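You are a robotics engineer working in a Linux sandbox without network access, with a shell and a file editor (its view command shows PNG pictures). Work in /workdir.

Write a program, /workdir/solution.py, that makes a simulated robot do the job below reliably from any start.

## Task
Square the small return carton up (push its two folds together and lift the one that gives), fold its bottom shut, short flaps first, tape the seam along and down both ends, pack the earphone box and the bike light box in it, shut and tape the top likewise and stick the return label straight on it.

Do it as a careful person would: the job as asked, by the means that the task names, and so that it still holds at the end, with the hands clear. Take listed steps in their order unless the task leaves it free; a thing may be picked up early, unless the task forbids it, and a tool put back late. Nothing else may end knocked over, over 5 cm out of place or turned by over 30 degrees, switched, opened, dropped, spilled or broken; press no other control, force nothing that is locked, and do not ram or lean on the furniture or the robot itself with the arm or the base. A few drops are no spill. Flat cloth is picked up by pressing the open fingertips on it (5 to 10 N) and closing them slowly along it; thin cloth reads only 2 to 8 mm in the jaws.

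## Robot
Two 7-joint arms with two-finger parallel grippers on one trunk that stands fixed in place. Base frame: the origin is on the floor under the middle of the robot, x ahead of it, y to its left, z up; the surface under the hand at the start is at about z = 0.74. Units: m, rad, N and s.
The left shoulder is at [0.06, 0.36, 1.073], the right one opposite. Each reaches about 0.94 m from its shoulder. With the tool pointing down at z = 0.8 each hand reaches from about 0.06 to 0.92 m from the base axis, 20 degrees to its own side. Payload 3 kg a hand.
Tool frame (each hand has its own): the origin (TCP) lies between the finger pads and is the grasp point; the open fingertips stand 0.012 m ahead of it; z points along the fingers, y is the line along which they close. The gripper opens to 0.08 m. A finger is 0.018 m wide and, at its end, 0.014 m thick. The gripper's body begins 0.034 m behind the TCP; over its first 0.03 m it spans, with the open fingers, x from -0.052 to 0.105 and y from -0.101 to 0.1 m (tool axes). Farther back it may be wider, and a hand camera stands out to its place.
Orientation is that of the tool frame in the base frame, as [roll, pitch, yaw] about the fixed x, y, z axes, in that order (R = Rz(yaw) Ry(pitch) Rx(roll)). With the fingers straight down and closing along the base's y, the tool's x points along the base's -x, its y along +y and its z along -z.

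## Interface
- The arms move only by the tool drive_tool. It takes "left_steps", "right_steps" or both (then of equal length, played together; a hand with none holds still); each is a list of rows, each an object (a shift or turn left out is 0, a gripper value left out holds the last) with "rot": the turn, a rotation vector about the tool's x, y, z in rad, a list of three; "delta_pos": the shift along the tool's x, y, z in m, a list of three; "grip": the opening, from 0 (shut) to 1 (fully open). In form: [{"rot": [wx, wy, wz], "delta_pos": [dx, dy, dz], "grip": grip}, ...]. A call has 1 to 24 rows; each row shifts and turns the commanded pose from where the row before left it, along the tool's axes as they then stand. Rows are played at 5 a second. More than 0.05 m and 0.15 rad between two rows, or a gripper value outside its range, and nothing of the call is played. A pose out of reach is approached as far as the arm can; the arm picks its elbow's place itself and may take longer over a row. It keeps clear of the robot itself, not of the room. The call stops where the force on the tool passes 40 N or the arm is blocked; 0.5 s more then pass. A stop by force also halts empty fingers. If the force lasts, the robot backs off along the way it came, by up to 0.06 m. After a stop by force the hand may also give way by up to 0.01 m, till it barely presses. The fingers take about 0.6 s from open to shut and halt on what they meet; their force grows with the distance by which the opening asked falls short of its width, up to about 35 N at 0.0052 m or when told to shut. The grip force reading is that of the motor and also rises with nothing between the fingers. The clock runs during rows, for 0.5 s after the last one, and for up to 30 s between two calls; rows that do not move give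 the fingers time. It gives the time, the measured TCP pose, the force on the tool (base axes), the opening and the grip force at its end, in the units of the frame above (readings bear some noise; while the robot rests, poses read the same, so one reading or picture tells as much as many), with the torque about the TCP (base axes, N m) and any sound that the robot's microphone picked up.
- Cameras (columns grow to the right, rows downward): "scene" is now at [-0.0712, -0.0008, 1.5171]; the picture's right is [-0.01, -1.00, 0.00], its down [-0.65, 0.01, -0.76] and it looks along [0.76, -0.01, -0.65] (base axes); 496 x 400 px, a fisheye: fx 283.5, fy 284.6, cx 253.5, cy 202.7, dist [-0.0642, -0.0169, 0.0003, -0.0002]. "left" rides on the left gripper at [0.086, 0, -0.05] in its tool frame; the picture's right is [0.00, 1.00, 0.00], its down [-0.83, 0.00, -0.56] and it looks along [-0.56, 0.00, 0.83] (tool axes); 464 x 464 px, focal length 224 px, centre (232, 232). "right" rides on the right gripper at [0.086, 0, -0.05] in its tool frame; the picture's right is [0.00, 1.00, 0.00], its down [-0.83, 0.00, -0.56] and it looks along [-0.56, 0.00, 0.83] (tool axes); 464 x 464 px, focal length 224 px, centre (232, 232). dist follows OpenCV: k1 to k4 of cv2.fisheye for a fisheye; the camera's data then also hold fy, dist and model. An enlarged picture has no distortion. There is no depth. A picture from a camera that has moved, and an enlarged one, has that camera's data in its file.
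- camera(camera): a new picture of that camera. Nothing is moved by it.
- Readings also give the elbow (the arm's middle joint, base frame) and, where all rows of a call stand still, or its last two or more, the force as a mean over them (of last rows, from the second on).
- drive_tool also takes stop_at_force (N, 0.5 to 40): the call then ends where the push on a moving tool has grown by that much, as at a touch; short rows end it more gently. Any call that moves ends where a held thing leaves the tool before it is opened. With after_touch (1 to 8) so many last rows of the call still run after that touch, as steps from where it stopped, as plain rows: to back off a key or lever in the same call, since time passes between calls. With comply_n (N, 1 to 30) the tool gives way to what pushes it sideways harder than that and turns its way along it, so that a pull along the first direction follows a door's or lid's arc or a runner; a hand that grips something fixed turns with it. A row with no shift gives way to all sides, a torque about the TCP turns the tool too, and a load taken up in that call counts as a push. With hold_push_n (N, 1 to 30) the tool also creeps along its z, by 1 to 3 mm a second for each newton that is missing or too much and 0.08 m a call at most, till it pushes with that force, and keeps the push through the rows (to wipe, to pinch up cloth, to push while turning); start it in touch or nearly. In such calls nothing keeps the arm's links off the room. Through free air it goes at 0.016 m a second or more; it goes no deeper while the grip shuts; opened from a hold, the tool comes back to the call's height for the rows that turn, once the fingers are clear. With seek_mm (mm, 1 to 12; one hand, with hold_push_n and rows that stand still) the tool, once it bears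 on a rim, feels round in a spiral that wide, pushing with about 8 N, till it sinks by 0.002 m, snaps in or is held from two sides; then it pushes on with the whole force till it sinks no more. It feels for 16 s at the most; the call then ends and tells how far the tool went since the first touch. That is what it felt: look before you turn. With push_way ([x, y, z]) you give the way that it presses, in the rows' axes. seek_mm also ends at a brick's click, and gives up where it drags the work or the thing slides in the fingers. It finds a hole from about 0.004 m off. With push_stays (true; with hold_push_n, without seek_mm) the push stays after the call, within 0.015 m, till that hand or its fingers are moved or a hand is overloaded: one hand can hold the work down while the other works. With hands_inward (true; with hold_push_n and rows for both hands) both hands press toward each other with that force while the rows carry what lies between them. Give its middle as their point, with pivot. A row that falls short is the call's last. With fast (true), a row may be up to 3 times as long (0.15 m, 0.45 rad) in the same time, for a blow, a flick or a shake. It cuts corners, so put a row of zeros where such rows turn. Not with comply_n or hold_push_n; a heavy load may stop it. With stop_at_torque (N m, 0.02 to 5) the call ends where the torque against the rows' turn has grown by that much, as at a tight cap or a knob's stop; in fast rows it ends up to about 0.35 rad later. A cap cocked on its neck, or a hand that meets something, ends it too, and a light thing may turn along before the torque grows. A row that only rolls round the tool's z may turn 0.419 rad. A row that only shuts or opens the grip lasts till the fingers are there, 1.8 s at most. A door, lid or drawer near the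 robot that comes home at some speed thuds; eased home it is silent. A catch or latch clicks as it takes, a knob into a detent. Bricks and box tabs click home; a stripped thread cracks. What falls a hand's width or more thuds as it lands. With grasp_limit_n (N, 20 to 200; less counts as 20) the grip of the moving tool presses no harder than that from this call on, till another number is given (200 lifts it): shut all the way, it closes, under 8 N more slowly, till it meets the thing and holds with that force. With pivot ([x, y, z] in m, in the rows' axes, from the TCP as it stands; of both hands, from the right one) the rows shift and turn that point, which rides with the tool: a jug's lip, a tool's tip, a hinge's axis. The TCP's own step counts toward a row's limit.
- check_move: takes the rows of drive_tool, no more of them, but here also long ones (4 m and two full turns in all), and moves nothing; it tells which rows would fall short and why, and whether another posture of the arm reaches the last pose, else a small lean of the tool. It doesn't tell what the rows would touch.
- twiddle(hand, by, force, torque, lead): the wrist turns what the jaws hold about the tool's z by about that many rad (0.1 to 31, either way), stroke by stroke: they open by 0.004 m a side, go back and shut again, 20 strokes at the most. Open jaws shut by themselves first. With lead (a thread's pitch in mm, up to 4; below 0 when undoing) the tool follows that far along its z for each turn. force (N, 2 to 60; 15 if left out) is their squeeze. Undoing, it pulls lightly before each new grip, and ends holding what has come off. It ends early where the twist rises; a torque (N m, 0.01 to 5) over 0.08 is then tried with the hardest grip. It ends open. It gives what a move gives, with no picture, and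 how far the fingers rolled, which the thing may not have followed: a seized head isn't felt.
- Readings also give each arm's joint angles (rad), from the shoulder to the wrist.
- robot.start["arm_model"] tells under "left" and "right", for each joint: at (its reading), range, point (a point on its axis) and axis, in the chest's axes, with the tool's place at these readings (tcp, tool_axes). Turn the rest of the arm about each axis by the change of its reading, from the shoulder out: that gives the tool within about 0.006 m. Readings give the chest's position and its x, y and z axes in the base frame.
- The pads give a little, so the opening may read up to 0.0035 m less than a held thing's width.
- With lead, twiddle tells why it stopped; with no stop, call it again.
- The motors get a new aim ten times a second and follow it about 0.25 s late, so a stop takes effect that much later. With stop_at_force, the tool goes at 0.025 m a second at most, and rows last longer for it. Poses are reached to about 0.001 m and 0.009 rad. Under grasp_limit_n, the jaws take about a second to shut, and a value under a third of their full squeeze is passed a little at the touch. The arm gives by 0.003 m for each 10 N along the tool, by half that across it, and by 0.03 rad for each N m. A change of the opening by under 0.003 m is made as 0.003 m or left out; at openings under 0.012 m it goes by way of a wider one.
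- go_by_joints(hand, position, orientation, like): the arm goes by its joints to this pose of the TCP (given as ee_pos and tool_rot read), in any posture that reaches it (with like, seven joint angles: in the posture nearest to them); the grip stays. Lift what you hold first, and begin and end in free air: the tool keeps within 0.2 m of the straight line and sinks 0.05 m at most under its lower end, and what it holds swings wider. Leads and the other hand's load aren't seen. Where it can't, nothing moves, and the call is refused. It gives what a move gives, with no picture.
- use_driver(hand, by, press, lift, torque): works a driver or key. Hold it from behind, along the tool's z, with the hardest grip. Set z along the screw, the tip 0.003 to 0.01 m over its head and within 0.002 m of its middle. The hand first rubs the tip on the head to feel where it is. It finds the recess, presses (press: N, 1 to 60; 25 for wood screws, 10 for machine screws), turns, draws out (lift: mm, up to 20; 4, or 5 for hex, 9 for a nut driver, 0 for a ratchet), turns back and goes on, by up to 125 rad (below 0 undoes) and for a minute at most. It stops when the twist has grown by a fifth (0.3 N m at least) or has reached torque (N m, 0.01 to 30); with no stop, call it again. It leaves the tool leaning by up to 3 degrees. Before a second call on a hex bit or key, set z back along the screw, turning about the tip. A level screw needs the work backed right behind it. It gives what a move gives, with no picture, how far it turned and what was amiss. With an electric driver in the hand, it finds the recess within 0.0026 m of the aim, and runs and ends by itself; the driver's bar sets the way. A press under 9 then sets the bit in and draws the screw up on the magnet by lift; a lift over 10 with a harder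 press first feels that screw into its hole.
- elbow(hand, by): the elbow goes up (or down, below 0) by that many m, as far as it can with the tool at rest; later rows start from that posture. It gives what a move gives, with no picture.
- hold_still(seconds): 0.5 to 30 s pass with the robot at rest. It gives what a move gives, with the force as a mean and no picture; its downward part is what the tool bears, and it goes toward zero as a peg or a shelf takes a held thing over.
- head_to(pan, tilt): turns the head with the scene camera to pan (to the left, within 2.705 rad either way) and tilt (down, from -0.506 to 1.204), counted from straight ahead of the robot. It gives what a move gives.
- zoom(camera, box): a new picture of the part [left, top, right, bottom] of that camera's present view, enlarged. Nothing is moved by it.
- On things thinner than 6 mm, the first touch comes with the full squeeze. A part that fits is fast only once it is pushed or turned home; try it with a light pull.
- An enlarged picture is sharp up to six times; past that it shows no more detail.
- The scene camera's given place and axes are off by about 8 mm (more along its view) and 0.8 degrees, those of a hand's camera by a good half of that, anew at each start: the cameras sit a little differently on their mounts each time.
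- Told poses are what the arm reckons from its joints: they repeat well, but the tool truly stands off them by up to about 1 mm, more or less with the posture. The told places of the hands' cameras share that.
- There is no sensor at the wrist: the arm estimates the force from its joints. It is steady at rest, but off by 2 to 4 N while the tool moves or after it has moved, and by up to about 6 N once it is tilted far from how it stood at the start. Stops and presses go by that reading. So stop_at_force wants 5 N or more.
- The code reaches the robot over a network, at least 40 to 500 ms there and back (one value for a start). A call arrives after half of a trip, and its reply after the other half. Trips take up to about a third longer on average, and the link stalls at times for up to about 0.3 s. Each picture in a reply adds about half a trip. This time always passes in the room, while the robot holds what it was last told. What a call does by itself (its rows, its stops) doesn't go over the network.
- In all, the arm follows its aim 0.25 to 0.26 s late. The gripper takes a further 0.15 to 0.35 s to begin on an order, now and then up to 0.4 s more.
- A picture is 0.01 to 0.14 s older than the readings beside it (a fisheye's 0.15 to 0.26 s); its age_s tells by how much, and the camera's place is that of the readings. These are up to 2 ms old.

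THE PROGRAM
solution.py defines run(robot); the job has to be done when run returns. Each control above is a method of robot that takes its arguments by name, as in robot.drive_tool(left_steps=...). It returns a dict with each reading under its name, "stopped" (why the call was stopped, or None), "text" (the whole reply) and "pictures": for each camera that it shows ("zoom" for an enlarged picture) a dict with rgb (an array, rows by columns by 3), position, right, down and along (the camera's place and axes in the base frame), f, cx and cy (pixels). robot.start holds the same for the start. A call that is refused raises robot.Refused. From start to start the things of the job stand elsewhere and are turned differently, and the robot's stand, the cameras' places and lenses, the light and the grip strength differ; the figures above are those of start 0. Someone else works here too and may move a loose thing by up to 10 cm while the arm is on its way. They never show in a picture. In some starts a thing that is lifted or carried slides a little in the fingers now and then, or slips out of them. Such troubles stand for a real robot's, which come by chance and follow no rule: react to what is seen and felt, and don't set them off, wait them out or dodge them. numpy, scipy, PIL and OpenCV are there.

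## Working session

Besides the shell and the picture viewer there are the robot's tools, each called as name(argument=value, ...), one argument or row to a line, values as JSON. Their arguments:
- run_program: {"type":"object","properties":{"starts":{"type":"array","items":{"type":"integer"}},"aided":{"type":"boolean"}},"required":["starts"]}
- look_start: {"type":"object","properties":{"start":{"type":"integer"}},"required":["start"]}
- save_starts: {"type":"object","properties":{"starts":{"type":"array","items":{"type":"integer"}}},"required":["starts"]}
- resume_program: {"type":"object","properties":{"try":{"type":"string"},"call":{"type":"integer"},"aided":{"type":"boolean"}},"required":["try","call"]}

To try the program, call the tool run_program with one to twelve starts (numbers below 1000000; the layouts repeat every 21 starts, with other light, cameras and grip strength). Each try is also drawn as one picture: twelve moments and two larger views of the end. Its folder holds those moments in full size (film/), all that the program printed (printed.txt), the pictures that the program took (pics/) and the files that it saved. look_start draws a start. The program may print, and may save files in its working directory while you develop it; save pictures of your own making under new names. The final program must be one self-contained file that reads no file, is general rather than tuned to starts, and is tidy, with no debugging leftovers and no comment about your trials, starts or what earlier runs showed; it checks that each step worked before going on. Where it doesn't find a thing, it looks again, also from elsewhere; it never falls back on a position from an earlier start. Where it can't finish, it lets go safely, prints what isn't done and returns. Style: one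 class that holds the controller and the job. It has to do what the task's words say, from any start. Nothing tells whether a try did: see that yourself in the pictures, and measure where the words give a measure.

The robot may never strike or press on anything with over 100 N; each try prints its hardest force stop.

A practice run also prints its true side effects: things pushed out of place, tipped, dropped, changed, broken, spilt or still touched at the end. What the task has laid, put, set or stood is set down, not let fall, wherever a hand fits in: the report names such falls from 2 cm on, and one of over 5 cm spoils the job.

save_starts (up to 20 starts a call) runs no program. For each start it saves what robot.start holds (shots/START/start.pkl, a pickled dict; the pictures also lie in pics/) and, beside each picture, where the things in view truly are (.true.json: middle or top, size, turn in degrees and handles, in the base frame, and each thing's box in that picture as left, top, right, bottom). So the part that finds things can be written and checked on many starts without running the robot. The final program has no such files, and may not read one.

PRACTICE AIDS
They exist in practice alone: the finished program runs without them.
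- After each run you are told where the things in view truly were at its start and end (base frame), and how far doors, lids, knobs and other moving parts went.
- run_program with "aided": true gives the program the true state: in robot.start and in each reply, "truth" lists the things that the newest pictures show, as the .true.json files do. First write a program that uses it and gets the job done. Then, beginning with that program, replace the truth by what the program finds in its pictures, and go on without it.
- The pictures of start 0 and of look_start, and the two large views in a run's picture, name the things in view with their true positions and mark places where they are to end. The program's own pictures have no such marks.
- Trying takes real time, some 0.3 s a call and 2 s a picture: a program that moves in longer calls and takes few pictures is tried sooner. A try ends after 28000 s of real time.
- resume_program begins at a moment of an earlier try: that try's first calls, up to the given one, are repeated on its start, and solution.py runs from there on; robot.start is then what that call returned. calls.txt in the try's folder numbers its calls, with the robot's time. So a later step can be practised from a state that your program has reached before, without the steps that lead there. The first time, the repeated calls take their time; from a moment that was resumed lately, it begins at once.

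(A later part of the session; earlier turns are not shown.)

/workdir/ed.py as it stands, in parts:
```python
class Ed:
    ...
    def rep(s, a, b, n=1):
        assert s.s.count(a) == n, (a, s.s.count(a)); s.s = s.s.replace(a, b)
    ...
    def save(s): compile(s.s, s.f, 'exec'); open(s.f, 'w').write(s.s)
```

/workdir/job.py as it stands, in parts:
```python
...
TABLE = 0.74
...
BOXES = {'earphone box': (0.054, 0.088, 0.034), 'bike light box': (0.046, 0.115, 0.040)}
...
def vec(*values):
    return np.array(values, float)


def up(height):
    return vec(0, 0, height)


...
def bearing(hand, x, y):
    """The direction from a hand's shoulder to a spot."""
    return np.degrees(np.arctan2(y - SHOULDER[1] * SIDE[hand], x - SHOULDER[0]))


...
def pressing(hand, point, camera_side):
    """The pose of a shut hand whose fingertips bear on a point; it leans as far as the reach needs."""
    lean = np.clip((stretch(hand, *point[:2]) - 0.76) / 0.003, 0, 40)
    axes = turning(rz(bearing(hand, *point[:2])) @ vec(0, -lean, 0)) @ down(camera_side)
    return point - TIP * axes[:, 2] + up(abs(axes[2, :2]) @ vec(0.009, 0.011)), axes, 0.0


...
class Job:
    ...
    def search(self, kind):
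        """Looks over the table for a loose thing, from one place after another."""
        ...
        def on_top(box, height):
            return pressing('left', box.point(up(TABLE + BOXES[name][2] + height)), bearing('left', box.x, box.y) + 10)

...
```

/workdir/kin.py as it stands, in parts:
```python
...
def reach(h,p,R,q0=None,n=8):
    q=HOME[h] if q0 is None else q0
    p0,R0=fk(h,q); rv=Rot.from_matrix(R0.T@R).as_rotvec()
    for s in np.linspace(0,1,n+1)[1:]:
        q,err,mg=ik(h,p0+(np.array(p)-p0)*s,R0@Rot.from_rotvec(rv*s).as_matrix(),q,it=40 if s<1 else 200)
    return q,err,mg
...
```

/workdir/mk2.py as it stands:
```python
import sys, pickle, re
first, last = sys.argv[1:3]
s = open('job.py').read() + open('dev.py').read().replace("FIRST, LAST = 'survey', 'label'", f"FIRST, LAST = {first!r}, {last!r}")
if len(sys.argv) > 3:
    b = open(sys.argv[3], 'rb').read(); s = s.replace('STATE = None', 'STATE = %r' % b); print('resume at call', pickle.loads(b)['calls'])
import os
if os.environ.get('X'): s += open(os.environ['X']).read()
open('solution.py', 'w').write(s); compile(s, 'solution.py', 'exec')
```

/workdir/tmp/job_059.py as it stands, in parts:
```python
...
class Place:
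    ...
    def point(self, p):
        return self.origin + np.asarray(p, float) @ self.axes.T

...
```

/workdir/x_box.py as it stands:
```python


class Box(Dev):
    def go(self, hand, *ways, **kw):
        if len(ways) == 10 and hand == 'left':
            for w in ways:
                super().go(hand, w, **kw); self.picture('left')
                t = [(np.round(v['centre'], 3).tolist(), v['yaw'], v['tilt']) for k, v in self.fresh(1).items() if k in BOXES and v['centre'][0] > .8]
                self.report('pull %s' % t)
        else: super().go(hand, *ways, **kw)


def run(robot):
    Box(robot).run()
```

```bash
cd /workdir && sed -n 1555,1745p job.py; sed -n 1,40p runs/087_start33/log.txt
```

```text
        raise Trouble('the carton cannot be turned upright')

    def spread_long_flaps(self):
        """Bends both long flaps outward so that a hand fits into the carton."""
        def hands(angle, gap=0.0, lift=0.0):
            poses = {}
            for hand in HANDS:
                axes = down(90 * SIDE[hand], -25)
                edge = vec(0, SIDE[hand] * (HALF_W + 0.058 * sin(angle) - gap), 0.058 * cos(angle) + lift)
                poses[hand] = self.at(*(edge - axes @ vec(0.009, 0, TIP)), axes, 0.05)
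            return poses

        self.both(hands(0, 0.018, 0.08))
        self.both(hands(0, 0.018), step=0.02)
        self.both(*[hands(angle, np.interp(angle, [0, 25], [0.008, 0])) for angle in range(0, 56, 5)], rest=2)
        self.wait(6)
        self.both(hands(15, 0.01), step=0.01)
        self.both(hands(15, 0.01, 0.08))

    def in_carton(self, height):
        """The left hand's pose over the middle of the carton, leaning so that its camera clears the rim."""
        return self.at(0, 0.001, height, down(90, PACKING_TILT))

    def put_box_in(self, name):
        """Takes a box and sets it down in the middle of the carton, on what lies there."""
        reach, height = self.take_box(name, PACKING_TILT)
        x, y, _ = self.aim['left'][0]
        self.go('left', (vec(0.32 + x / 2, y, 0.98), down(90, PACKING_TILT)), self.in_carton(0.14), step=0.03)
        self.go('left', self.in_carton(0.05), step=0.02, rest=2)
        self.go('left', self.in_carton(TABLE + CARD + sum(self.packed.values()) + reach + 0.005 - self.rim), step=0.008, rest=2)
        self.report('inside')
        self.carried = None
        self.grip('left', 0.075)
        self.go('left', self.in_carton(0.13), step=0.015)
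        self.packed[name] = height

    def is_inside(self, name):
        self.go('left', self.in_carton(0.13), rest=2)
        floor = self.carton.point(block(np.arange(-0.1, 0.1, 0.005), np.arange(-0.07, 0.07, 0.005), (TABLE + 0.05,)))
        share = share_like(self.picture('left'), name, floor, 0.3)
        self.report('packed %s %.3f' % (name, share))
        return share > 0.035

    def pack(self):
        self.bring_to_work_place(0.03, 7)
        self.bend_flaps(self.spread_long_flaps, SPREAD, SPREAD)
        for name in BOXES:
            for _ in range(6):
                self.set_aside(name, 0.25)
                self.attempt(self.put_box_in, name)
                inside = self.is_inside(name)
                self.find_carton()
                if inside:
                    self.packed.setdefault(name, BOXES[name][2])
                    break
                self.packed.pop(name, None)
            else:
                raise Trouble('the %s cannot be packed' % name)

    # ---------------------------------------------------------------- the label

    @staticmethod
    def scooping(label, x, z, opening):
        """The right hand leaning over a label, with the edge of its lower fingertip at a point along and above it."""
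        axes = down(270) @ rx(90 - LABEL_PITCH)
        return label.pose(vec(x, 0, z) - axes @ vec(0, opening / 2, TIP), axes, opening)

    def holding_tab(self, label, angle, opening, lift=0.0):
        """The grip on the raised tab while the rest of the label stands on its far end at an angle."""
        body = 2 * LABEL_HALF[0] - LABEL_TAB
        return self.scooping(label, LABEL_HALF[0] - body * cos(angle) - 0.01 * cos(LABEL_PITCH),
                             body * sin(angle) + 0.01 * sin(LABEL_PITCH) + lift, opening)

    def take_label(self):
        """Raises the tab that overhangs the feeder with one finger, pinches it and peels the label off."""
        wide = 0.06

        def hover(label):
            outward = bearing('right', label.x - 0.14, label.y)
            wrist = np.clip((label.yaw - outward) / 12, -1.2, 1.2)
            self.grip('right', wide)
            self.jump('right', self.scooping(label, -0.09, 0.06, wide),
                      [np.radians(outward), 0.5, 0.0, 2.1, wrist, 0.2, -1.57 - 1.4 * wrist])
            self.wait(0.5)

        def raising(angle, opening, back=0.0):
            edge = vec(LABEL_TAB - LABEL_HALF[0] - 0.028 * cos(angle) - back, 0.028 * sin(angle))
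            return self.scooping(label, *(edge + 0.019 * vec(cos(LABEL_PITCH), -sin(LABEL_PITCH))), opening)

        label = self.approach('label', hover)
        self.go('right', self.scooping(label, -0.064, 0.005, wide), raising(-10, wide, 0.009), step=0.01)
        self.go('right', raising(-10, wide), step=0.004, rest=1)
        self.go('right', *[raising(angle, wide) for angle in range(-5, LABEL_PITCH + 1, 5)], rest=1)
        self.go('right', *[raising(LABEL_PITCH, width) for width in np.linspace(wide, 0, 16)], rest=4, grasp_limit_n=200)
        self.report('label pinched')
        self.go('right', *[self.scooping(label, x, z, 0) for x, z in ((-0.035, 0.025), (-0.05, 0.06), (-0.08, 0.16))], step=0.01)
        self.report('label peeled')

    def label_place(self):
        return frame(*self.carton.point(vec(0, HALF_W / 2, 0))[:2], self.carton.yaw, self.rim + CARD)

    def stick_label(self):
        """Lays the label on the front flap, far end first; the left hand pins it while the right lets go."""
        def pin(y, z):
            return self.steadying(0.042, y, z, 54)

        self.take_label()
        place = self.label_place()
        self.jump('right', self.holding_tab(place, LABEL_PITCH + 5, 0, 0.06), [0.7, 0.5, 0.0, 1.9, -0.9, 0.55, 0.1])
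        self.report('label over')
        self.go('right', self.holding_tab(place, LABEL_PITCH + 5, 0, 0.01), step=0.02)
        self.go('right', *[self.holding_tab(place, angle, 0) for angle in range(LABEL_PITCH + 5, -1, -5)], step=0.005, rest=2)
        self.report('label laid')
        self.go('left', pin(0.17, 0.1), pin(0.12, 0.015))
        self.go('left', pin(0.063, 0.012), pin(0.063, -0.007), step=0.006, rest=2)
        self.report('label pinned')
        self.go('right', *[self.holding_tab(place, 0, width) for width in (0.012, 0.02)], rest=3)
        self.shift('right', place.axes @ vec(-0.035, 0, 0.003), step=0.004, rest=2)
        self.report('label left')
        self.shift('right', place.axes @ vec(-0.035, -0.03, 0.08), step=0.015)
        self.jump('right', self.parked('right'), HOME['right'])
        self.go('left', pin(0.07, 0.04), step=0.01)
        self.report('label free')

    def press_label(self, label):
        """Presses the label on with the fingertips, from its far end to its tab."""
        for x in (0.035, 0.005, -0.025, -0.04):
            self.go('left', label.pose(vec(x, 0, 0.035), down(180), 0.025))
            self.go('left', label.pose(vec(x, 0, TIP - 0.005), down(180)), step=0.006, rest=4)
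            self.report('label pressed')
            self.go('left', label.pose(vec(x, 0, 0.035), down(180)), step=0.01)

    def see_label_on_carton(self):
        """The label's place on the front flap in the latest pictures, or None."""
        place = self.label_place()
        shape = slab_shape(*LABEL_HALF, self.rim + CARD + 0.001)
        views = [(picture, likeness(picture, 'label'), shape) for picture in self.pictures]
        values, quality = fit(views, (place.x, place.y, place.yaw), (0.01, 0.01, 6), (0.02, 0.012, 0.008, 0.005, 0.004), 0.008)
        self.report('label seen %s %.1f %.2f' % (np.round(place.local(vec(*values[:2], 0))[:2] * 1000, 1), values[2] - place.yaw, quality))
        return frame(*values, place.origin[2]) if quality > 0.4 else None

    def label_carton(self):
        if not self.front_is_left:
            self.turn_round()
        for _ in range(3):
            self.bring_to_work_place(0.02, 7)
            self.search('label')
            self.attempt(self.stick_label)
            self.find_carton()
            label = self.see_label_on_carton()
            if label and self.attempt(self.press_label, label):
                self.find_carton()
                label = self.see_label_on_carton()
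                if label and close(label, self.label_place(), 0.02, 8):
                    self.park(*HANDS)
                    return
                raise Trouble('the label does not sit straight')
        raise Trouble('the label cannot be stuck on')

    # ---------------------------------------------------------------- the job

    def report(self, what):
        pass

    def steps(self):
        return [('find the things', self.survey), ('clear the work area', self.clear_work_area),
                ('square the carton', self.square_up), ('stand it bottom up', self.stand_bottom_up),
                ('fold the bottom', self.fold_shut), ('tape the bottom', self.tape_seam),
                ('turn it upright', self.turn_upright), ('pack the boxes', self.pack),
                ('fold the top', self.fold_shut), ('tape the top', self.tape_seam), ('stick the label on', self.label_carton)]

    def run(self):
        steps = self.steps()
        for done, (_, step) in enumerate(steps):
            try:
                step()
            except Exception as mishap:
                self.let_go()
                print('Stopped:', mishap)
                print('Not done:', ', '.join(name for name, _ in steps[done:]))
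                return
        print('The carton is packed, taped and labelled.')


def run(robot):
    Job(robot).run()
===== survey call 0 clock 0.0
[2 #2] pads left [-1.9 -1.8 -4.6] 0.83:
[2 #3] pads right [-5.6  3.  -1.3] 0.83:
  > park ('left', 'right') #5
  > view_carton (130,) #5
[6 #8] match 0.95 0.0 ('flat', (0, 0, 0, 0)):
[6 #8] found carton: (0.695 0.079 0.1) |  | back wall [0.695, 0.005, 0.751] -0.0
[8 #11] mounts [-0.18  0.46 -0.43 -0.08 -0.35 -0.44] 0.76:
[14 #15] see tape gun 0.61 0.94 flat: (0.717 -0.208 0.7)
[15 #17] see label 0.82 0.81 flat: (0.739 -0.373 0.5) d[-1.  -2.5] -0.5 tilt 0 z 0.815
[20 #20] see earphone box 0.57 0.95 flat: (0.693 0.413 178.3) d[ 3.5 -4.9] -0.3 tilt 0 z 0.757
[21 #22] see bike light box 0.60 0.88 flat: (0.891 0.314 89.9) d[ 3.6 -4.5] 0.1 tilt 0 z 0.76
elbow (-0.3831, 21)
===== clear call 23 clock 22.7
[24 #25] see earphone box 0.57 0.95 flat: (0.693 0.413 178.4) d[ 3.4 -5. ] -0.4 tilt 0 z 0.757
  > move_box ('earphone box',) #25
[30 #28] see earphone box 0.65 1.00 flat: (0.695 0.408 178.8) d[1.1 0.1] -0.8 tilt 0 z 0.757
[38 #30] gripped earphone box: l e[-1.1 -0.5  0.7] F[ 1. -2.  2.] w53.1 grip 0.0 17.1
[51 #39] see earphone box 0.54 1.00 flat: (0.626 0.473 89.6) d[ 2.6 -4.2] 0.4 tilt 0 z 0.757
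[53 #41] see bike light box 0.59 0.94 flat: (0.891 0.313 89.7) d[ 3.8 -4.4] 0.3 tilt 0 z 0.76
  > draw_box_nearer ('bike light box',) #41
[59 #44] see bike light box 0.62 1.00 flat: (0.894 0.308 89.8) d[1.3 1.1] 0.2 tilt 0 z 0.76
[64 #46] box pressed: l e[-0.3 -0.1  2.2] F[-2. -2.  4.] w0.0
[65 #48] pull [([0.889, 0.308, 0.761], -3.0, 3)]: l e[-0.6 -0.4  2.4] F[ 1. -3.  3.] w0.0
[66 #50] pull [([0.885, 0.309, 0.765], -3.0, 13)]: l e[-0.3  0.   3.2] F[ 1. -2.  6.] w0.0
[67 #52] pull [([0.89, 0.308, 0.76], -3.0, 0)]: l e[-1.2 -0.   0.1] F[-1. -1.  1.] w0.0
[69 #54] pull [([0.89, 0.308, 0.76], -3.0, 0)]: l e[-0.9 -0.   0.6] F[ 2. -3.  1.] w0.0
[70 #56] pull [([0.89, 0.308, 0.76], -3.0, 0)]: l e[-0.8  0.   0.2] F[ 1. -3.  0.] w0.0
[71 #58] pull [([0.89, 0.308, 0.76], -3.0, 0)]: l e[-1.  -0.2  0.6] F[ 2. -2.  1.] w0.0
[72 #60] pull [([0.89, 0.308, 0.76], -3.0, 0)]: l e[-0.5 -0.3  0.7] F[-0.  0. -2.] w0.0
[73 #62] pull [([0.89, 0.308, 0.76], -3.0, 0)]: l e[-1.  -0.6  0.5] F[ 0. -2.  1.] w0.0
[75 #64] pull [([0.89, 0.308, 0.76], -3.0, 0)]: l e[-0.7 -0.3  0.6] F[ 0. -2.  1.] w0.0
[76 #66] pull [([0.89, 0.308, 0.76], -3.0, 0)]: l e[-0.4 -0.1  0.7] F[ 3. -2.  0.] w0.0
[76 #66] box drawn: l e[-0.4 -0.1  0.7] F[ 3. -2.  0.] w0.0
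[87 #71] see bike light box 0.59 0.94 flat: (0.887 0.312 86.7) d[ 3.3 -3.7] 0.3 tilt 0 z 0.76
  > draw_box_nearer ('bike light box',) #72
[94 #75] see bike light box 0.61 1.00 flat: (0.889 0.308 87.2) d[1.3 0.3] -0.2 tilt 0 z 0.76
[99 #77] box pressed: l e[ 0.3 -0.5  1.7] F[-2. -2.  5.] w0.0
[100 #79] pull [([0.887, 0.308, 0.763], -3.0, 10)]: l e[ 0.3 -0.2  3.1] F[ 1. -1.  5.] w0.0
[101 #81] pull [([0.882, 0.309, 0.766], -3.0, 19)]: l e[0.4 0.3 3.5] F[ 3. -0.  6.] w0.0
```

```bash
cd /workdir && cat runs/086_start55/printed.txt; grep -n -i "short\|reach\|stop" runs/086_start55/calls.txt | cut -c1-220 | head -20; sed -n 1,5p runs/086_start55/calls.txt | cut -c1-300; wc -l runs/086_start55/calls.txt; sed -n 448,466p runs/086_start45/calls.txt | cut -c1-260
```

```text
Mishap: the bike light box is not in the hand
Mishap: the right hand cannot reach its aim
While letting go: the right hand cannot reach its aim
Mishap: the right hand cannot reach its aim
While letting go: the right hand cannot reach its aim
The carton is packed, taped and labelled.
1 2.6 s drive_tool
2 2.7 s camera
3 3.0 s camera
4 3.2 s camera
5 3.4 s camera
592 runs/086_start55/calls.txt
448 1084.4 s drive_tool
449 1086.5 s go_by_joints
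450 1088.4 s drive_tool
451 1091.8 s drive_tool
452 1092.8 s go_by_joints
453 1095.8 s drive_tool
454 1096.1 s camera
455 1096.6 s camera
456 1100.4 s drive_tool
457 1102.4 s drive_tool
458 1104.1 s drive_tool
459 1106.7 s drive_tool
460 1109.4 s go_by_joints
461 1110.3 s drive_tool
462 1112.0 s drive_tool
463 1113.7 s go_by_joints
464 1115.1 s drive_tool
465 1115.4 s camera
466 1117.9 s drive_tool
```

```bash
cd /workdir && sed -n 816,1110p job.py
```

```text
    # ---------------------------------------------------------------- squaring

    def slide_flat(self):
        """Presses on the flat carton with both hands and slides it square in front of the robot."""
        start, goal = self.carton, self.squaring_place()

        def hands(place, height):
            return {hand: pressing(hand, place.point(vec(-0.02, 0.125 * SIDE[hand], TABLE + 2 * CARD + height)), 90 * SIDE[hand])
                    for hand in HANDS}

        aside = frame(start.x, max(start.y, 0.3 * start.y + 0.7 * goal.y), start.yaw)
        self.both(hands(start, 0.17), hands(start, 0.015))
        self.both(hands(start, -0.002), step=0.005, rest=2)
        self.both(*[hands(between(aside, goal, share), -0.002) for share in np.linspace(0, 1, 6)], step=0.012, rest=1)
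        self.both(hands(goal, 0.08), step=0.02)
        self.carton = goal

    def push_folds_together(self):
        """Pushes the two folds together, lifts the right one and bends the tube past square till it stays."""
        first = 2 if self.stance == 'flat' else max(2, 89 + self.shear)
        x, y = self.carton.x, self.carton.y + HALF_W * cos(first)
        tube = min(y, 0.11)

        def base(angle):
            return np.interp(angle, [max(first, 15), max(first + 6, 48)], [y, tube])

        def right(angle, gap=0.0, height=0.0):
            hinge = vec(x, base(angle) - HALF_L - 2 * HALF_W * cos(angle), TABLE + CARD + 2 * HALF_W * sin(angle))
            return hinge + vec(0, -0.007 - gap, 0.0115 + height), down(-90, np.interp(angle, [84, 88], [-5, 0])), 0.055

        def left(angle, gap=0.0, height=0.0):
            edge = vec(x, base(angle) + HALF_L + 0.0025 + gap, TABLE + height + np.interp(angle, [0, 40, 85], [0.0035, 0.006, 0.028]))
            axes = down(90, -np.interp(angle, [0, 45, 85], [8, 10, 38]))
            return edge - axes @ vec(-0.009, 0, TIP), axes, 0.055

        def hands(angle, gap=None, height=0.0):
            gap = -np.interp(angle, [8, 30, 50], [0.009, 0.002, 0.0]) if gap is None else gap
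            return {'left': left(angle, gap, height), 'right': right(angle, gap, height)}

        self.both(hands(first, 0.012, 0.06))
        self.both(hands(first, 0.012, 0.007), step=0.02, rest=1)
        self.both(hands(first, 0.012), hands(first, 0.0), hands(first), step=0.002, rest=1)
        self.report('squeezed')
        self.stance = 'lying'
        for angles in ([3, 4, 5, 6, 8, 10, 12, 15, 18], range(21, 52, 3), range(54, 85, 3)):
            self.both(*[hands(max(angle, first)) for angle in angles], rest=2)
        self.go('right', right(88, 0.001, -0.0065), step=0.002, rest=2)
        self.report('pinned')
        if self.lag('right')[2] < 0.003:
            raise Trouble('the fold has slipped from the fingers')
        self.go('left', left(85, 0.02, 0.002), step=0.003)
        self.go('left', left(85, 0.05, 0.03), left(85, 0.12, 0.2), self.parked('left'))
        self.go('right', *[right(angle, 0.002, np.interp(angle, [106, 126], [-0.0065, -0.003]))
                           for angle in range(90, 135, 4)], rest=2)
        self.report('overbent')
        self.wait(20)
        self.go('right', *[right(angle, 0.002, -0.002) for angle in range(128, 91, -4)])
        self.go('right', right(92, 0.002, 0.01), step=0.003)
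        self.shift('right', vec(-0.02, -0.03, 0.1))
        self.carton = frame(x, tube, 0)

    def square_up(self):
        self.find_carton()
        for tries in range(10):
            in_place = self.stance == 'lying' or close(self.carton, self.squaring_place(), 0.02, 2.5)
            self.attempt(self.push_folds_together if in_place else self.slide_flat)
            self.find_carton()
            if self.stance == 'lying' and self.shear > -1 - tries / 2:
                return
        raise Trouble('the carton does not stay square')

    def lift_tube(self):
        """Takes the lying tube by its upper flap, stands it bottom up and turns it to the work place."""
        start, goal = self.carton, self.work_place()
        half_height = FLAP + WALL / 2
        grasp = vec(0.019 - half_height, 0, HALF_W + CARD / 2)

        def held(place, pitch=0.0, lift=0.0, back=0.0):
            middle = vec(-back, 0, TABLE + half_height * sin(pitch) + (HALF_W + CARD) * cos(pitch) + lift)
            return place.pose(middle + ry(pitch) @ grasp, ry(pitch) @ down(-90) @ rx(90))

        self.go('right', (vec(0.5, -0.05, 1.08), down(200), 0.05))
        self.jump('right', held(start, lift=0.12, back=0.055), [1.32, 0.72, -0.35, 1.93, -1.95, 1.14, 1.19])
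        self.go('right', held(start, back=0.055))
        self.go('right', held(start), step=0.015, rest=1)
        self.grip('right', 0.0, limit=30)
        self.report('pinched')
        if abs(self.opening('right') - CARD) > 0.0025:
            raise Trouble('the flap is not between the fingers')
        stood, turned = frame(0.6, max(0.06, goal.y + 0.02), 0), frame(goal.x - 0.006, goal.y, goal.yaw - 90)
        path = [held(between(start, stood, pitch / 90), pitch, np.interp(pitch, [0, 10, 30, 90], [0, 0.01, 0.025, 0.02]))
                for pitch in range(0, 91, 10)]
        path += [held(between(stood, turned, share), 90, 0.02) for share in np.linspace(0.1, 1, 10)]
        self.carton = frame(stood.x, stood.y, 35)
        self.go('right', *path, step=0.02, turn=0.1, rest=1)
        self.go('right', held(turned, 90), step=0.005, rest=2)
        self.grip('right', 0.04)
        self.shift('right', up(0.06), step=0.02)
        self.carton, self.stance = goal, 'bottom up'

    def stand_bottom_up(self):
        for _ in range(4):
            self.attempt(self.lift_tube)
            self.find_carton(*sorted((('bottom up', OPEN), ('lying', OPEN)), key=lambda state: state[0] != self.stance))
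            if self.stance == 'bottom up':
                return
        raise Trouble('the carton cannot be stood up')

    # ---------------------------------------------------------------- shifting the standing carton

    def tow(self):
        """Takes the open carton by its right long flap and slides it to the work place."""
        start, goal, lean = self.carton, self.work_place(), rx(-self.flaps[1])

        def on_flap(place, lift=0.0, opening=None):
            return place.pose(vec(0, -HALF_W, self.rim) + lean @ vec(0, -CARD / 2, FLAP - 0.016 + lift), lean @ down(180), opening)

        self.go('right', on_flap(start, 0.08, 0.05))
        self.go('right', on_flap(start), step=0.015, rest=1)
        self.grip('right', 0.0, limit=30)
        self.report('towing')
        if abs(self.opening('right') - CARD) > 0.0025:
            raise Trouble('the flap is not between the fingers')
        self.go('right', *[on_flap(between(start, goal, share)) for share in np.linspace(0.1, 1, 10)], step=0.012, turn=0.08, rest=2)
        self.carton = goal
        self.grip('right', 0.04)
        self.go('right', on_flap(goal, 0.06), step=0.02)

    def push_round(self, angle):
        """Pushes the carton at opposite corners, so that it turns clockwise on the spot."""
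        start = self.carton
        faces = [(side * spot, side * outward) for side in (1, -1)
                 for spot, outward in ((vec(-HALF_L - CARD, 0.05, 0), vec(-1, 0, 0)), (vec(-0.05, -HALF_W - CARD, 0), vec(0, -1, 0)))]
        spot, outward = max(faces, key=lambda face: (rz(start.yaw - angle / 2) @ face[0])[1] / np.linalg.norm(face[0]))

        def hands(turn, gap, lift=0.0):
            place = frame(start.x, start.y, start.yaw - turn, self.rim - 0.012 + lift)
            finger = abs(place.axes @ outward) @ vec(0.013, 0.009, 0)
            return {hand: (place.point(side * (spot + outward * (finger + gap))), down(90 * side, -10), 0.0)
                    for hand, side in SIDE.items()}

        self.both(hands(0, 0.012, 0.07))
        self.both(hands(0, 0.012), step=0.02)
        self.carton = frame(start.x, start.y, start.yaw - angle / 2)
        self.both(*[hands(turn, 0) for turn in np.linspace(0, angle, 19)], step=0.008, rest=1)
        self.both(hands(angle, 0.012), hands(angle, 0.012, 0.07), step=0.015)
        self.carton = frame(start.x, start.y, start.yaw - angle)

    def slide_carton(self, goal):
        """Takes the standing carton between the open fingers of both hands and slides it sideways, in line with a place."""
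        start = self.carton
        goal = frame(*goal.point(goal.local(start.origin) * vec(1, 0, 0))[:2], goal.yaw)

        def hands(place, gap, lift=0.0):
            return {hand: place.pose(vec(0, SIDE[hand] * (HALF_W + CARD + 0.011 + gap), self.rim - 0.012 + lift),
                                     down(90 * SIDE[hand], -10), 0.08) for hand in HANDS}

        self.both(hands(start, 0.015, 0.1))
        self.both(hands(start, 0.015), step=0.02)
        self.both(hands(start, -0.003), step=0.004, rest=1)
        self.report('between the hands')
        self.both(*[hands(between(start, goal, share), -0.003) for share in np.linspace(0.2, 1, 5)], step=0.008, turn=0.05, rest=1)
        self.both(hands(goal, 0.015), step=0.005)
        self.both(hands(goal, 0.015, 0.1), step=0.025)
        self.carton = goal

    def hold_flaps_down(self, x):
        """The open left hand presses both long flaps shut at a point along the seam."""
        self.go('left', self.at(x, 0, 0.08, down(180), 0.08))
        self.go('left', self.at(x, 0, 0.05, down(180)), self.at(x, 0, TIP - 0.005, down(180)), step=0.008)

    def drag_carton(self, distance):
        """Presses on the standing carton and slides it along its seam."""
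        self.hold_flaps_down(0)
        way = self.carton.axes[:, 0] * distance
        self.shift('left', way, step=0.006, rest=2)
        self.report('carton dragged')
        self.shift('left', up(0.07), step=0.015)
        self.carton = frame(*(self.carton.origin + way)[:2], self.carton.yaw)

    def bring_to_work_place(self, distance=0.02, angle=4):
        """Turns and slides the standing carton till it is at the work place; a small rest is put up with."""
        goal = self.work_place()
        for tries in range(8):
            if close(self.carton, goal, distance + 0.002 * tries, angle + 0.5 * tries):
                return
            along, across, _ = -goal.local(self.carton.origin)
            turn = self.carton.yaw - goal.yaw
            if self.flaps in (OPEN, SPREAD):
                self.attempt(self.tow)
            elif turn > 25:
                self.attempt(self.push_round, min(turn, 92))
            elif along > 0.03 or abs(along) > abs(across) and abs(turn) < angle:
                self.attempt(self.drag_carton, along)
            else:
                self.attempt(self.slide_carton, goal)
            self.find_carton()
        raise Trouble('the carton cannot be brought to its place')

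    def turn_round(self):
        """Makes the carton's ends change places."""
        self.bring_to_work_place(0.03, 10)
        self.carton = frame(self.carton.x, self.carton.y, self.carton.yaw + 180)
        self.front_is_left = not self.front_is_left
        self.taped = {{'near end': 'far end', 'far end': 'near end'}.get(part, part) for part in self.taped}
        self.taped_spots = [spot * vec(-1, 1) for spot in self.taped_spots]
        self.bring_to_work_place()

    # ---------------------------------------------------------------- folding

    def fold_short_flaps(self):
        """Pinches both short flaps to true the carton, then pushes them in past level till their creases keep the fold."""
        def hands(out, tip, opening, twist=0.0):
            far_lean = -np.interp(out, [0.002, 0.024, 0.038], [15, 21, 25]) - np.interp(tip, [0.06, 0.09], [0, 8])
            return {hand: self.at(end * (HALF_L + out), y, tip + TIP - 0.004, down(twist - 90, lean), opening)
                    for hand, end, y, lean in (('left', -1, -0.002, 0), ('right', 1, 0.0076, far_lean))}

        self.both(hands(0.002, 0.12, 0.05))
        self.both(hands(0.002, 0.058, 0.05), step=0.02)
        self.both(hands(0.002, 0.058, 0.0, 1.0), rest=6, grasp_limit_n=200)
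        self.report('trued')
        self.both(hands(0.002, 0.058, 0.012, 1.0), rest=3)
        self.both(hands(0.002, 0.092, 0.012), hands(0.036, 0.092, 0.012), hands(0.04, 0.048, 0.012), step=0.02)
        self.both(*[hands(0.04 - 0.014 * k, 0.048 - 0.016 * k, 0.012 + 0.068 * k) for k in np.linspace(0, 1, 12)], rest=2)
        self.both(hands(0.026, 0.02, 0.08), hands(0.024, 0.0, 0.08), step=0.005, rest=2)
        self.both(hands(0.024, -0.012, 0.08), step=0.004, rest=2)
        self.wait(7)
        self.report('short flaps held')
        given = all(self.lag(hand)[2] < 0.009 for hand in HANDS)
        self.both(hands(0.024, 0.03, 0.08), step=0.012)
        self.both(hands(0.024, 0.12, 0.08))
        if not given:
            raise Trouble('a short flap has jammed')

    def fold_long_flaps(self):
        """The left hand holds the short flaps while the right turns one long flap in; then it sweeps the other."""
        def pinch(angle, x, lift=0.0):
            return self.at(*(vec(x, -HALF_W, lift) + rx(-angle) @ vec(0, -CARD / 2, 0.052)), rx(-angle) @ down(0, 90))

        def hold(tip):
            return self.at(0, -0.013, tip + 0.0145, down(-90, 25), 0.08)

        def sweep(angle, gap=0.0, lift=0.0):
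            r = np.interp(angle, [0, 90], [0.056, 0.035])
            y = HALF_W - r * sin(angle) + (CARD + gap) * cos(angle) - 0.04
            y = max(y, HALF_W - FLAP * sin(angle) + CARD + gap - 0.04) if angle < 0 else y
            return self.at(-0.005, y, r * cos(angle) + (CARD + gap) * sin(angle) + TIP + lift, down(180), 0.08)

        left_angle, right_angle = self.flaps[:2]
        short_flaps_loose = right_angle <= 0
        self.move(left=hold(0.12), right=(self.carton.point(vec(-0.1, -0.25, 1.08)), down(200), 0.05))
        self.jump('right', pinch(right_angle, -0.19, 0.06), [1.15, 0.33, -0.3, 2.33, -1.88, 1.31, -0.43])
        self.move(left=hold(0.03 if short_flaps_loose else 0.12), right=pinch(right_angle, -0.16), step=0.025)
        self.move(left=hold(-0.001 if short_flaps_loose else 0.12), right=pinch(right_angle, -0.098), step=0.01, rest=1)
        self.grip('right', 0.0, limit=200)
        self.report('holding')
        if abs(self.opening('right') - CARD) > 0.0025:
            raise Trouble('the long flap is not between the fingers')
        if short_flaps_loose:
            self.go('right', *[pinch(angle, -0.098) for angle in np.arange(right_angle, 46, 4)], rest=1)
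            p, axes, _ = hold(0)
            self.go('left', (p - 0.03 * axes[:, 2],), step=0.01)
            self.shift('left', up(0.1))
        self.move(left=sweep(left_angle, 0.018, 0.07), right=pinch(65, -0.098))
        self.go('left', sweep(left_angle, 0.018), step=0.025)
        self.go('left', *[sweep(angle) for angle in np.arange(left_angle, 66, 5)], step=0.01, rest=1)
        self.grip('right', 0.012)
        self.go('right', pinch(65, -0.17), step=0.015)
        self.go('left', sweep(80), sweep(90, -0.008), step=0.004, rest=2)
        self.report('straddled')
        self.shift('right', vec(-0.04, -0.12, 0.08))
        self.jump('right', (vec(0.52, -0.3, 1.05), down(180)), HOME['right'])
        self.wait(2)
        self.shift('left', up(0.05), step=0.012)

    def bend_flaps(self, action, goal, *partly):
        """Works on the flaps until they are seen to rest at the given angles."""
        for _ in range(3):
            before = self.flaps
            possible = (goal, before, *partly) if self.attempt(action) else (before, *partly)
            self.find_carton(*[(self.stance, flaps) for flaps in dict.fromkeys(possible)])
            if self.flaps == goal:
                return
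        raise Trouble('the flaps do not stay as they are bent')

    def fold_shut(self):
        self.bring_to_work_place(0.016, 7)
        long_flap = self.flaps[0]
        self.bend_flaps(self.fold_short_flaps, (long_flap, long_flap, SHORT_FOLD, SHORT_FOLD))
        self.bend_flaps(self.fold_long_flaps, FOLDED, FOLDED, (long_flap, *FOLDED[1:]))

    # ---------------------------------------------------------------- the tape gun

    def gun_crowding(self):
```

```bash
cd /workdir && cat > tmp/e1.py <<'EOF'
import sys; sys.path.insert(0,'/workdir')
from ed import Ed
e = Ed()
e.rep('''        def on_top(box, height):
            return pressing('left', box.point(up(TABLE + BOXES[name][2] + height)), bearing('left', box.x, box.y) + 10)
''','''        def on_top(box, height):
            return pressing('left', vec(box.x + 0.02, box.y, TABLE + BOXES[name][2] + height), bearing('left', box.x, box.y) + 10)
''')
e.rep('"""Presses on a box that lies too far off for a grip and slides it within reach."""','"""Slides a box that lies too far off within reach, pressing beyond its middle so that it does not tip."""')
e.rep('for tries_left in range(7, -1, -1):\n            self.search(name)','for tries_left in range(12, -1, -1):\n            self.search(name)')
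e.save()
EOF
python3 tmp/e1.py; X=x_box.py python3 mk2.py survey clear; cat ed.py; cat dev.py | head -120; ls runs/086_start55 | head
```

```text
class Ed:
    def __init__(s, f='/workdir/job.py'): s.f = f; s.s = open(f).read()
    def rep(s, a, b, n=1):
        assert s.s.count(a) == n, (a, s.s.count(a)); s.s = s.s.replace(a, b)
    def cut(s, a, b, new):
        assert s.s.count(a) == 1, (a, s.s.count(a)); i = s.s.index(a); j = s.s.index(b, i); s.s = s.s[:i] + new + s.s[j:]
    def save(s): compile(s.s, s.f, 'exec'); open(s.f, 'w').write(s.s)


import pickle, traceback, time
from PIL import Image
np.set_printoptions(precision=4, suppress=True, linewidth=200)
FIRST, LAST = 'survey', 'label'
STATE = None
NAMES = ['survey', 'clear', 'square', 'stand', 'fold1', 'tape1', 'turn', 'pack', 'fold2', 'tape2', 'label']


def short_name(t):
    return t['name'].replace('small return carton ', '').replace('small return ', '')


class Spy:
    def __init__(self, robot, dev): self._r, self._d, self.start, self.Refused = robot, dev, robot.start, robot.Refused
    def __getattr__(self, name):
        f = getattr(self._r, name)
        def call(**kw):
            d = self._d
            try: r = f(**kw)
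            except self.Refused as e:
                d.log('   !! refused', name, str(e)[:200]); raise
            d.calls += 1
            for t in r.get('truth') or []: d.truth[short_name(t)] = dict(t, call=d.calls)
            print('###', d.calls, name, {k: (v if not k.endswith('steps') else len(v)) for k, v in kw.items()}, '\n', r['text'][:1500], file=d.text, flush=True)
            if 'right_elbow' in r: d.elbow = min(d.elbow, (r['right_elbow'][1], d.calls))
            for l in r['text'].split('\n'):
                if 'reach' in l or 'stopped' in l or 'thud' in l or 'left the' in l: d.log('   !!', d.calls, l[:260])
            return r
        return call


class Dev(Job):
    def __init__(self, robot):
        self.calls, self.truth, self.elbow, self.out = 0, {}, (0, 0), open('log.txt', 'w'); self.text = open('text.txt', 'w')
        self.kept = []
        super().__init__(Spy(robot, self))
        for t in robot.start.get('truth') or []: self.truth[short_name(t)] = dict(t, call=0)
    def log(self, *a): print(*a, file=self.out, flush=True)
    def fresh(self, back): return {k: t for k, t in self.truth.items() if t['call'] > self.calls - back}
    def picture(self, hand):
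        p = super().picture(hand)
        self.kept.append(dict({k: v for k, v in vars(p).items() if k != 'rgb'}, call=self.calls, hand=hand, carton=(self.carton.x, self.carton.y, self.carton.yaw), stance=self.stance, flaps=self.flaps, truth=self.fresh(1)))
        Image.fromarray(p.rgb.astype(np.uint8)).save(f'k{self.calls:04d}.png')
        pickle.dump(self.kept, open('kept.pkl', 'wb'))
        return p
    def attempt(self, action, *args):
        self.log(f"  > {action.__name__} {args if args and not hasattr(args[0], 'yaw') else ''} #{self.calls}")
        def wrapped(*a):
            try: action(*a)
            except self.mishaps as m:
                self.log('   !! MISHAP', m, [f.name for f in traceback.extract_tb(m.__traceback__)][1:]); raise
        return super().attempt(wrapped, *args)
    def true_carton(self, T):
        c = self.carton; rows = []; yaws = []
        for k, t in T.items():
            if k.endswith('flap'):
                p = c.local(np.array(t['pivot']))[:2]
                N = [vec(0, .075), vec(0, -.075)] if k.split()[0] in ('front', 'back') else [vec(.11, 0), vec(-.11, 0)]
                n = min(N, key=lambda n: np.linalg.norm(n - p)); rows.append((n, p))
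                yaws.append((k.split()[0] in ('front', 'back'), wrap(np.degrees(np.arctan2(t['axis'][1], t['axis'][0])) - c.yaw, 90)))
        if not rows: return ''
        th = np.mean([y for l, y in yaws if l] or [y for l, y in yaws]); R = rz(th)[:2, :2]
        return f"d{(np.mean([p - R @ n for n, p in rows], 0) * 1000).round(1)} {th:.1f}"
    def report(self, what):
        s = f"[{self.now['clock']:.0f} #{self.calls}] {what}:"
        word = what.split()[0]
        if word == 'see':
            kind = ' '.join(what.split()[1:-3]); name = {'tape gun': 'red tape gun', 'label': 'return label'}.get(kind, kind)
            if kind in self.things:
                e = self.things[kind]; s += f" ({e.x:.3f} {e.y:.3f} {e.yaw:.1f})"; t = self.fresh(1).get(name)
                if t: s += f" d{((vec(*t['centre'][:2]) - e.origin[:2]) * 1000).round(1)} {wrap(t['yaw'] - e.yaw, 90):.1f} tilt {t.get('tilt')} z {t['centre'][2]}"
        elif word == 'found':
            T = self.fresh(2); c = self.carton
            s += f" ({c.x:.3f} {c.y:.3f} {c.yaw:.1f}) | " + ' '.join(f"{k[0]}{k.split()[1][0]}={t['now']:g}" for k, t in sorted(T.items()) if 'now' in t and abs(t['now']) > 2.5 and k not in ('back wall', 'right wall'))
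            if self.stance in ('bottom up', 'upright'): s += ' | ' + self.true_carton(T)
            elif 'back wall' in T: t = T['back wall']; s += f" | back wall {t['centre']} {np.degrees(np.arctan2(-t['axis'][1], -t['axis'][0])):.1f}"
            if self.stance == 'upright': s += ' ' + str([(np.round(c.local(np.array(T[k]['centre'])), 3).tolist(), T[k]['yaw'], T[k]['tilt']) for k in BOXES if k in T and abs(T[k]['centre'][1] - c.y) < .15])
        elif word in ('match', 'pads', 'mounts', 'taped', 'packed') or what.startswith('gun slide'):
            pass
        elif what.startswith('label seen'):
            t = self.fresh(2).get('return label')
            if t: s += f" true {(self.label_place().local(np.array(t['centre'])) * 1000).round(1)} {wrap(t['yaw'] - self.carton.yaw, 90):.1f} tilt {t['tilt']} {t.get('foot_top_z')}"
        else:
            A = self.carton.axes
            for h in HANDS:
                if not self.is_parked(h): s += f" {h[0]} e{(self.lag(h) @ A * 1000).round(1)} F{(self.force(h) @ A).round(0)} w{self.opening(h) * 1000:.1f}"
            if 'gripped' in what: s += f" grip {self.now['right_finger_force']} {self.now['left_finger_force']}"
            if word == 'label' and what != 'label pressed':
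                self.snap(what.replace(' ', '_'), 'scene', [170, 120, 370, 280]); t = self.fresh(1).get('return label')
                if t: s += f" true {(self.label_place().local(np.array(t['centre'])) * 1000).round(1)} {wrap(t['yaw'] - self.carton.yaw, 90):.1f} tilt {t['tilt']} {t.get('foot_top_z')}"
        self.log(s)
    def snap(self, name, cam='right', box=None):
        r = self.robot.zoom(camera=cam, box=box) if box else self.robot.camera(camera=cam)
        p = list(r['pictures'].values())[0]
        Image.fromarray(np.asarray(p['rgb'], np.uint8)).save(f'v{self.calls:04d}_{name}.png')
    def end_views(self):
        self.park(*HANDS)
        for hand in HANDS:
            for side, slant, dist in ((self.carton.yaw + 180 - 35 * SIDE[hand], 55, .33), (self.carton.yaw + 50 * SIDE[hand], 50, .3)):
                cam = self.carton.point(up(self.rim - 0.03)) + dist * rz(side) @ vec(sin(slant), 0, cos(slant))
                A = down(side, 32 - slant)
                try:
                    self.go(hand, (self.aim[hand][0] * vec(1, 1, 0) + up(1.12),), (cam - A @ CAMERA, A), rest=2, slack=1.0); self.snap('end', hand)
                except self.mishaps as m: self.log('end view', m)
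            self.park(hand)
    def run(self):
        f = lambda p: p and (float(p.x), float(p.y), float(p.yaw), float(p.origin[2]))
        plain = ('stance', 'flaps', 'front_is_left', 'packed', 'taped', 'calls')
        if FIRST != 'survey':
            st = pickle.loads(STATE)
            for k in plain: setattr(self, k, st.get(k, 1))
            self.carton, self.gun_home = frame(*st['carton']), st['gun_home'] and frame(*st['gun_home'])
            self.things = {n: frame(*v) for n, v in st['things'].items()}
            self.aim = {h: (np.array(p), np.array(R)) for h, (p, R) in st['aim'].items()}
            self.mounts = {h: (np.array(p), np.array(R)) for h, (p, R) in st['mounts'].items()}
            self.rests['tape gun'] = 'flat'
            self.wait(0.5)
        for n, (_, step) in list(zip(NAMES, self.steps()))[NAMES.index(FIRST):NAMES.index(LAST) + 1]:
calls.txt
film
film.png
pics
printed.txt
solution.py
```

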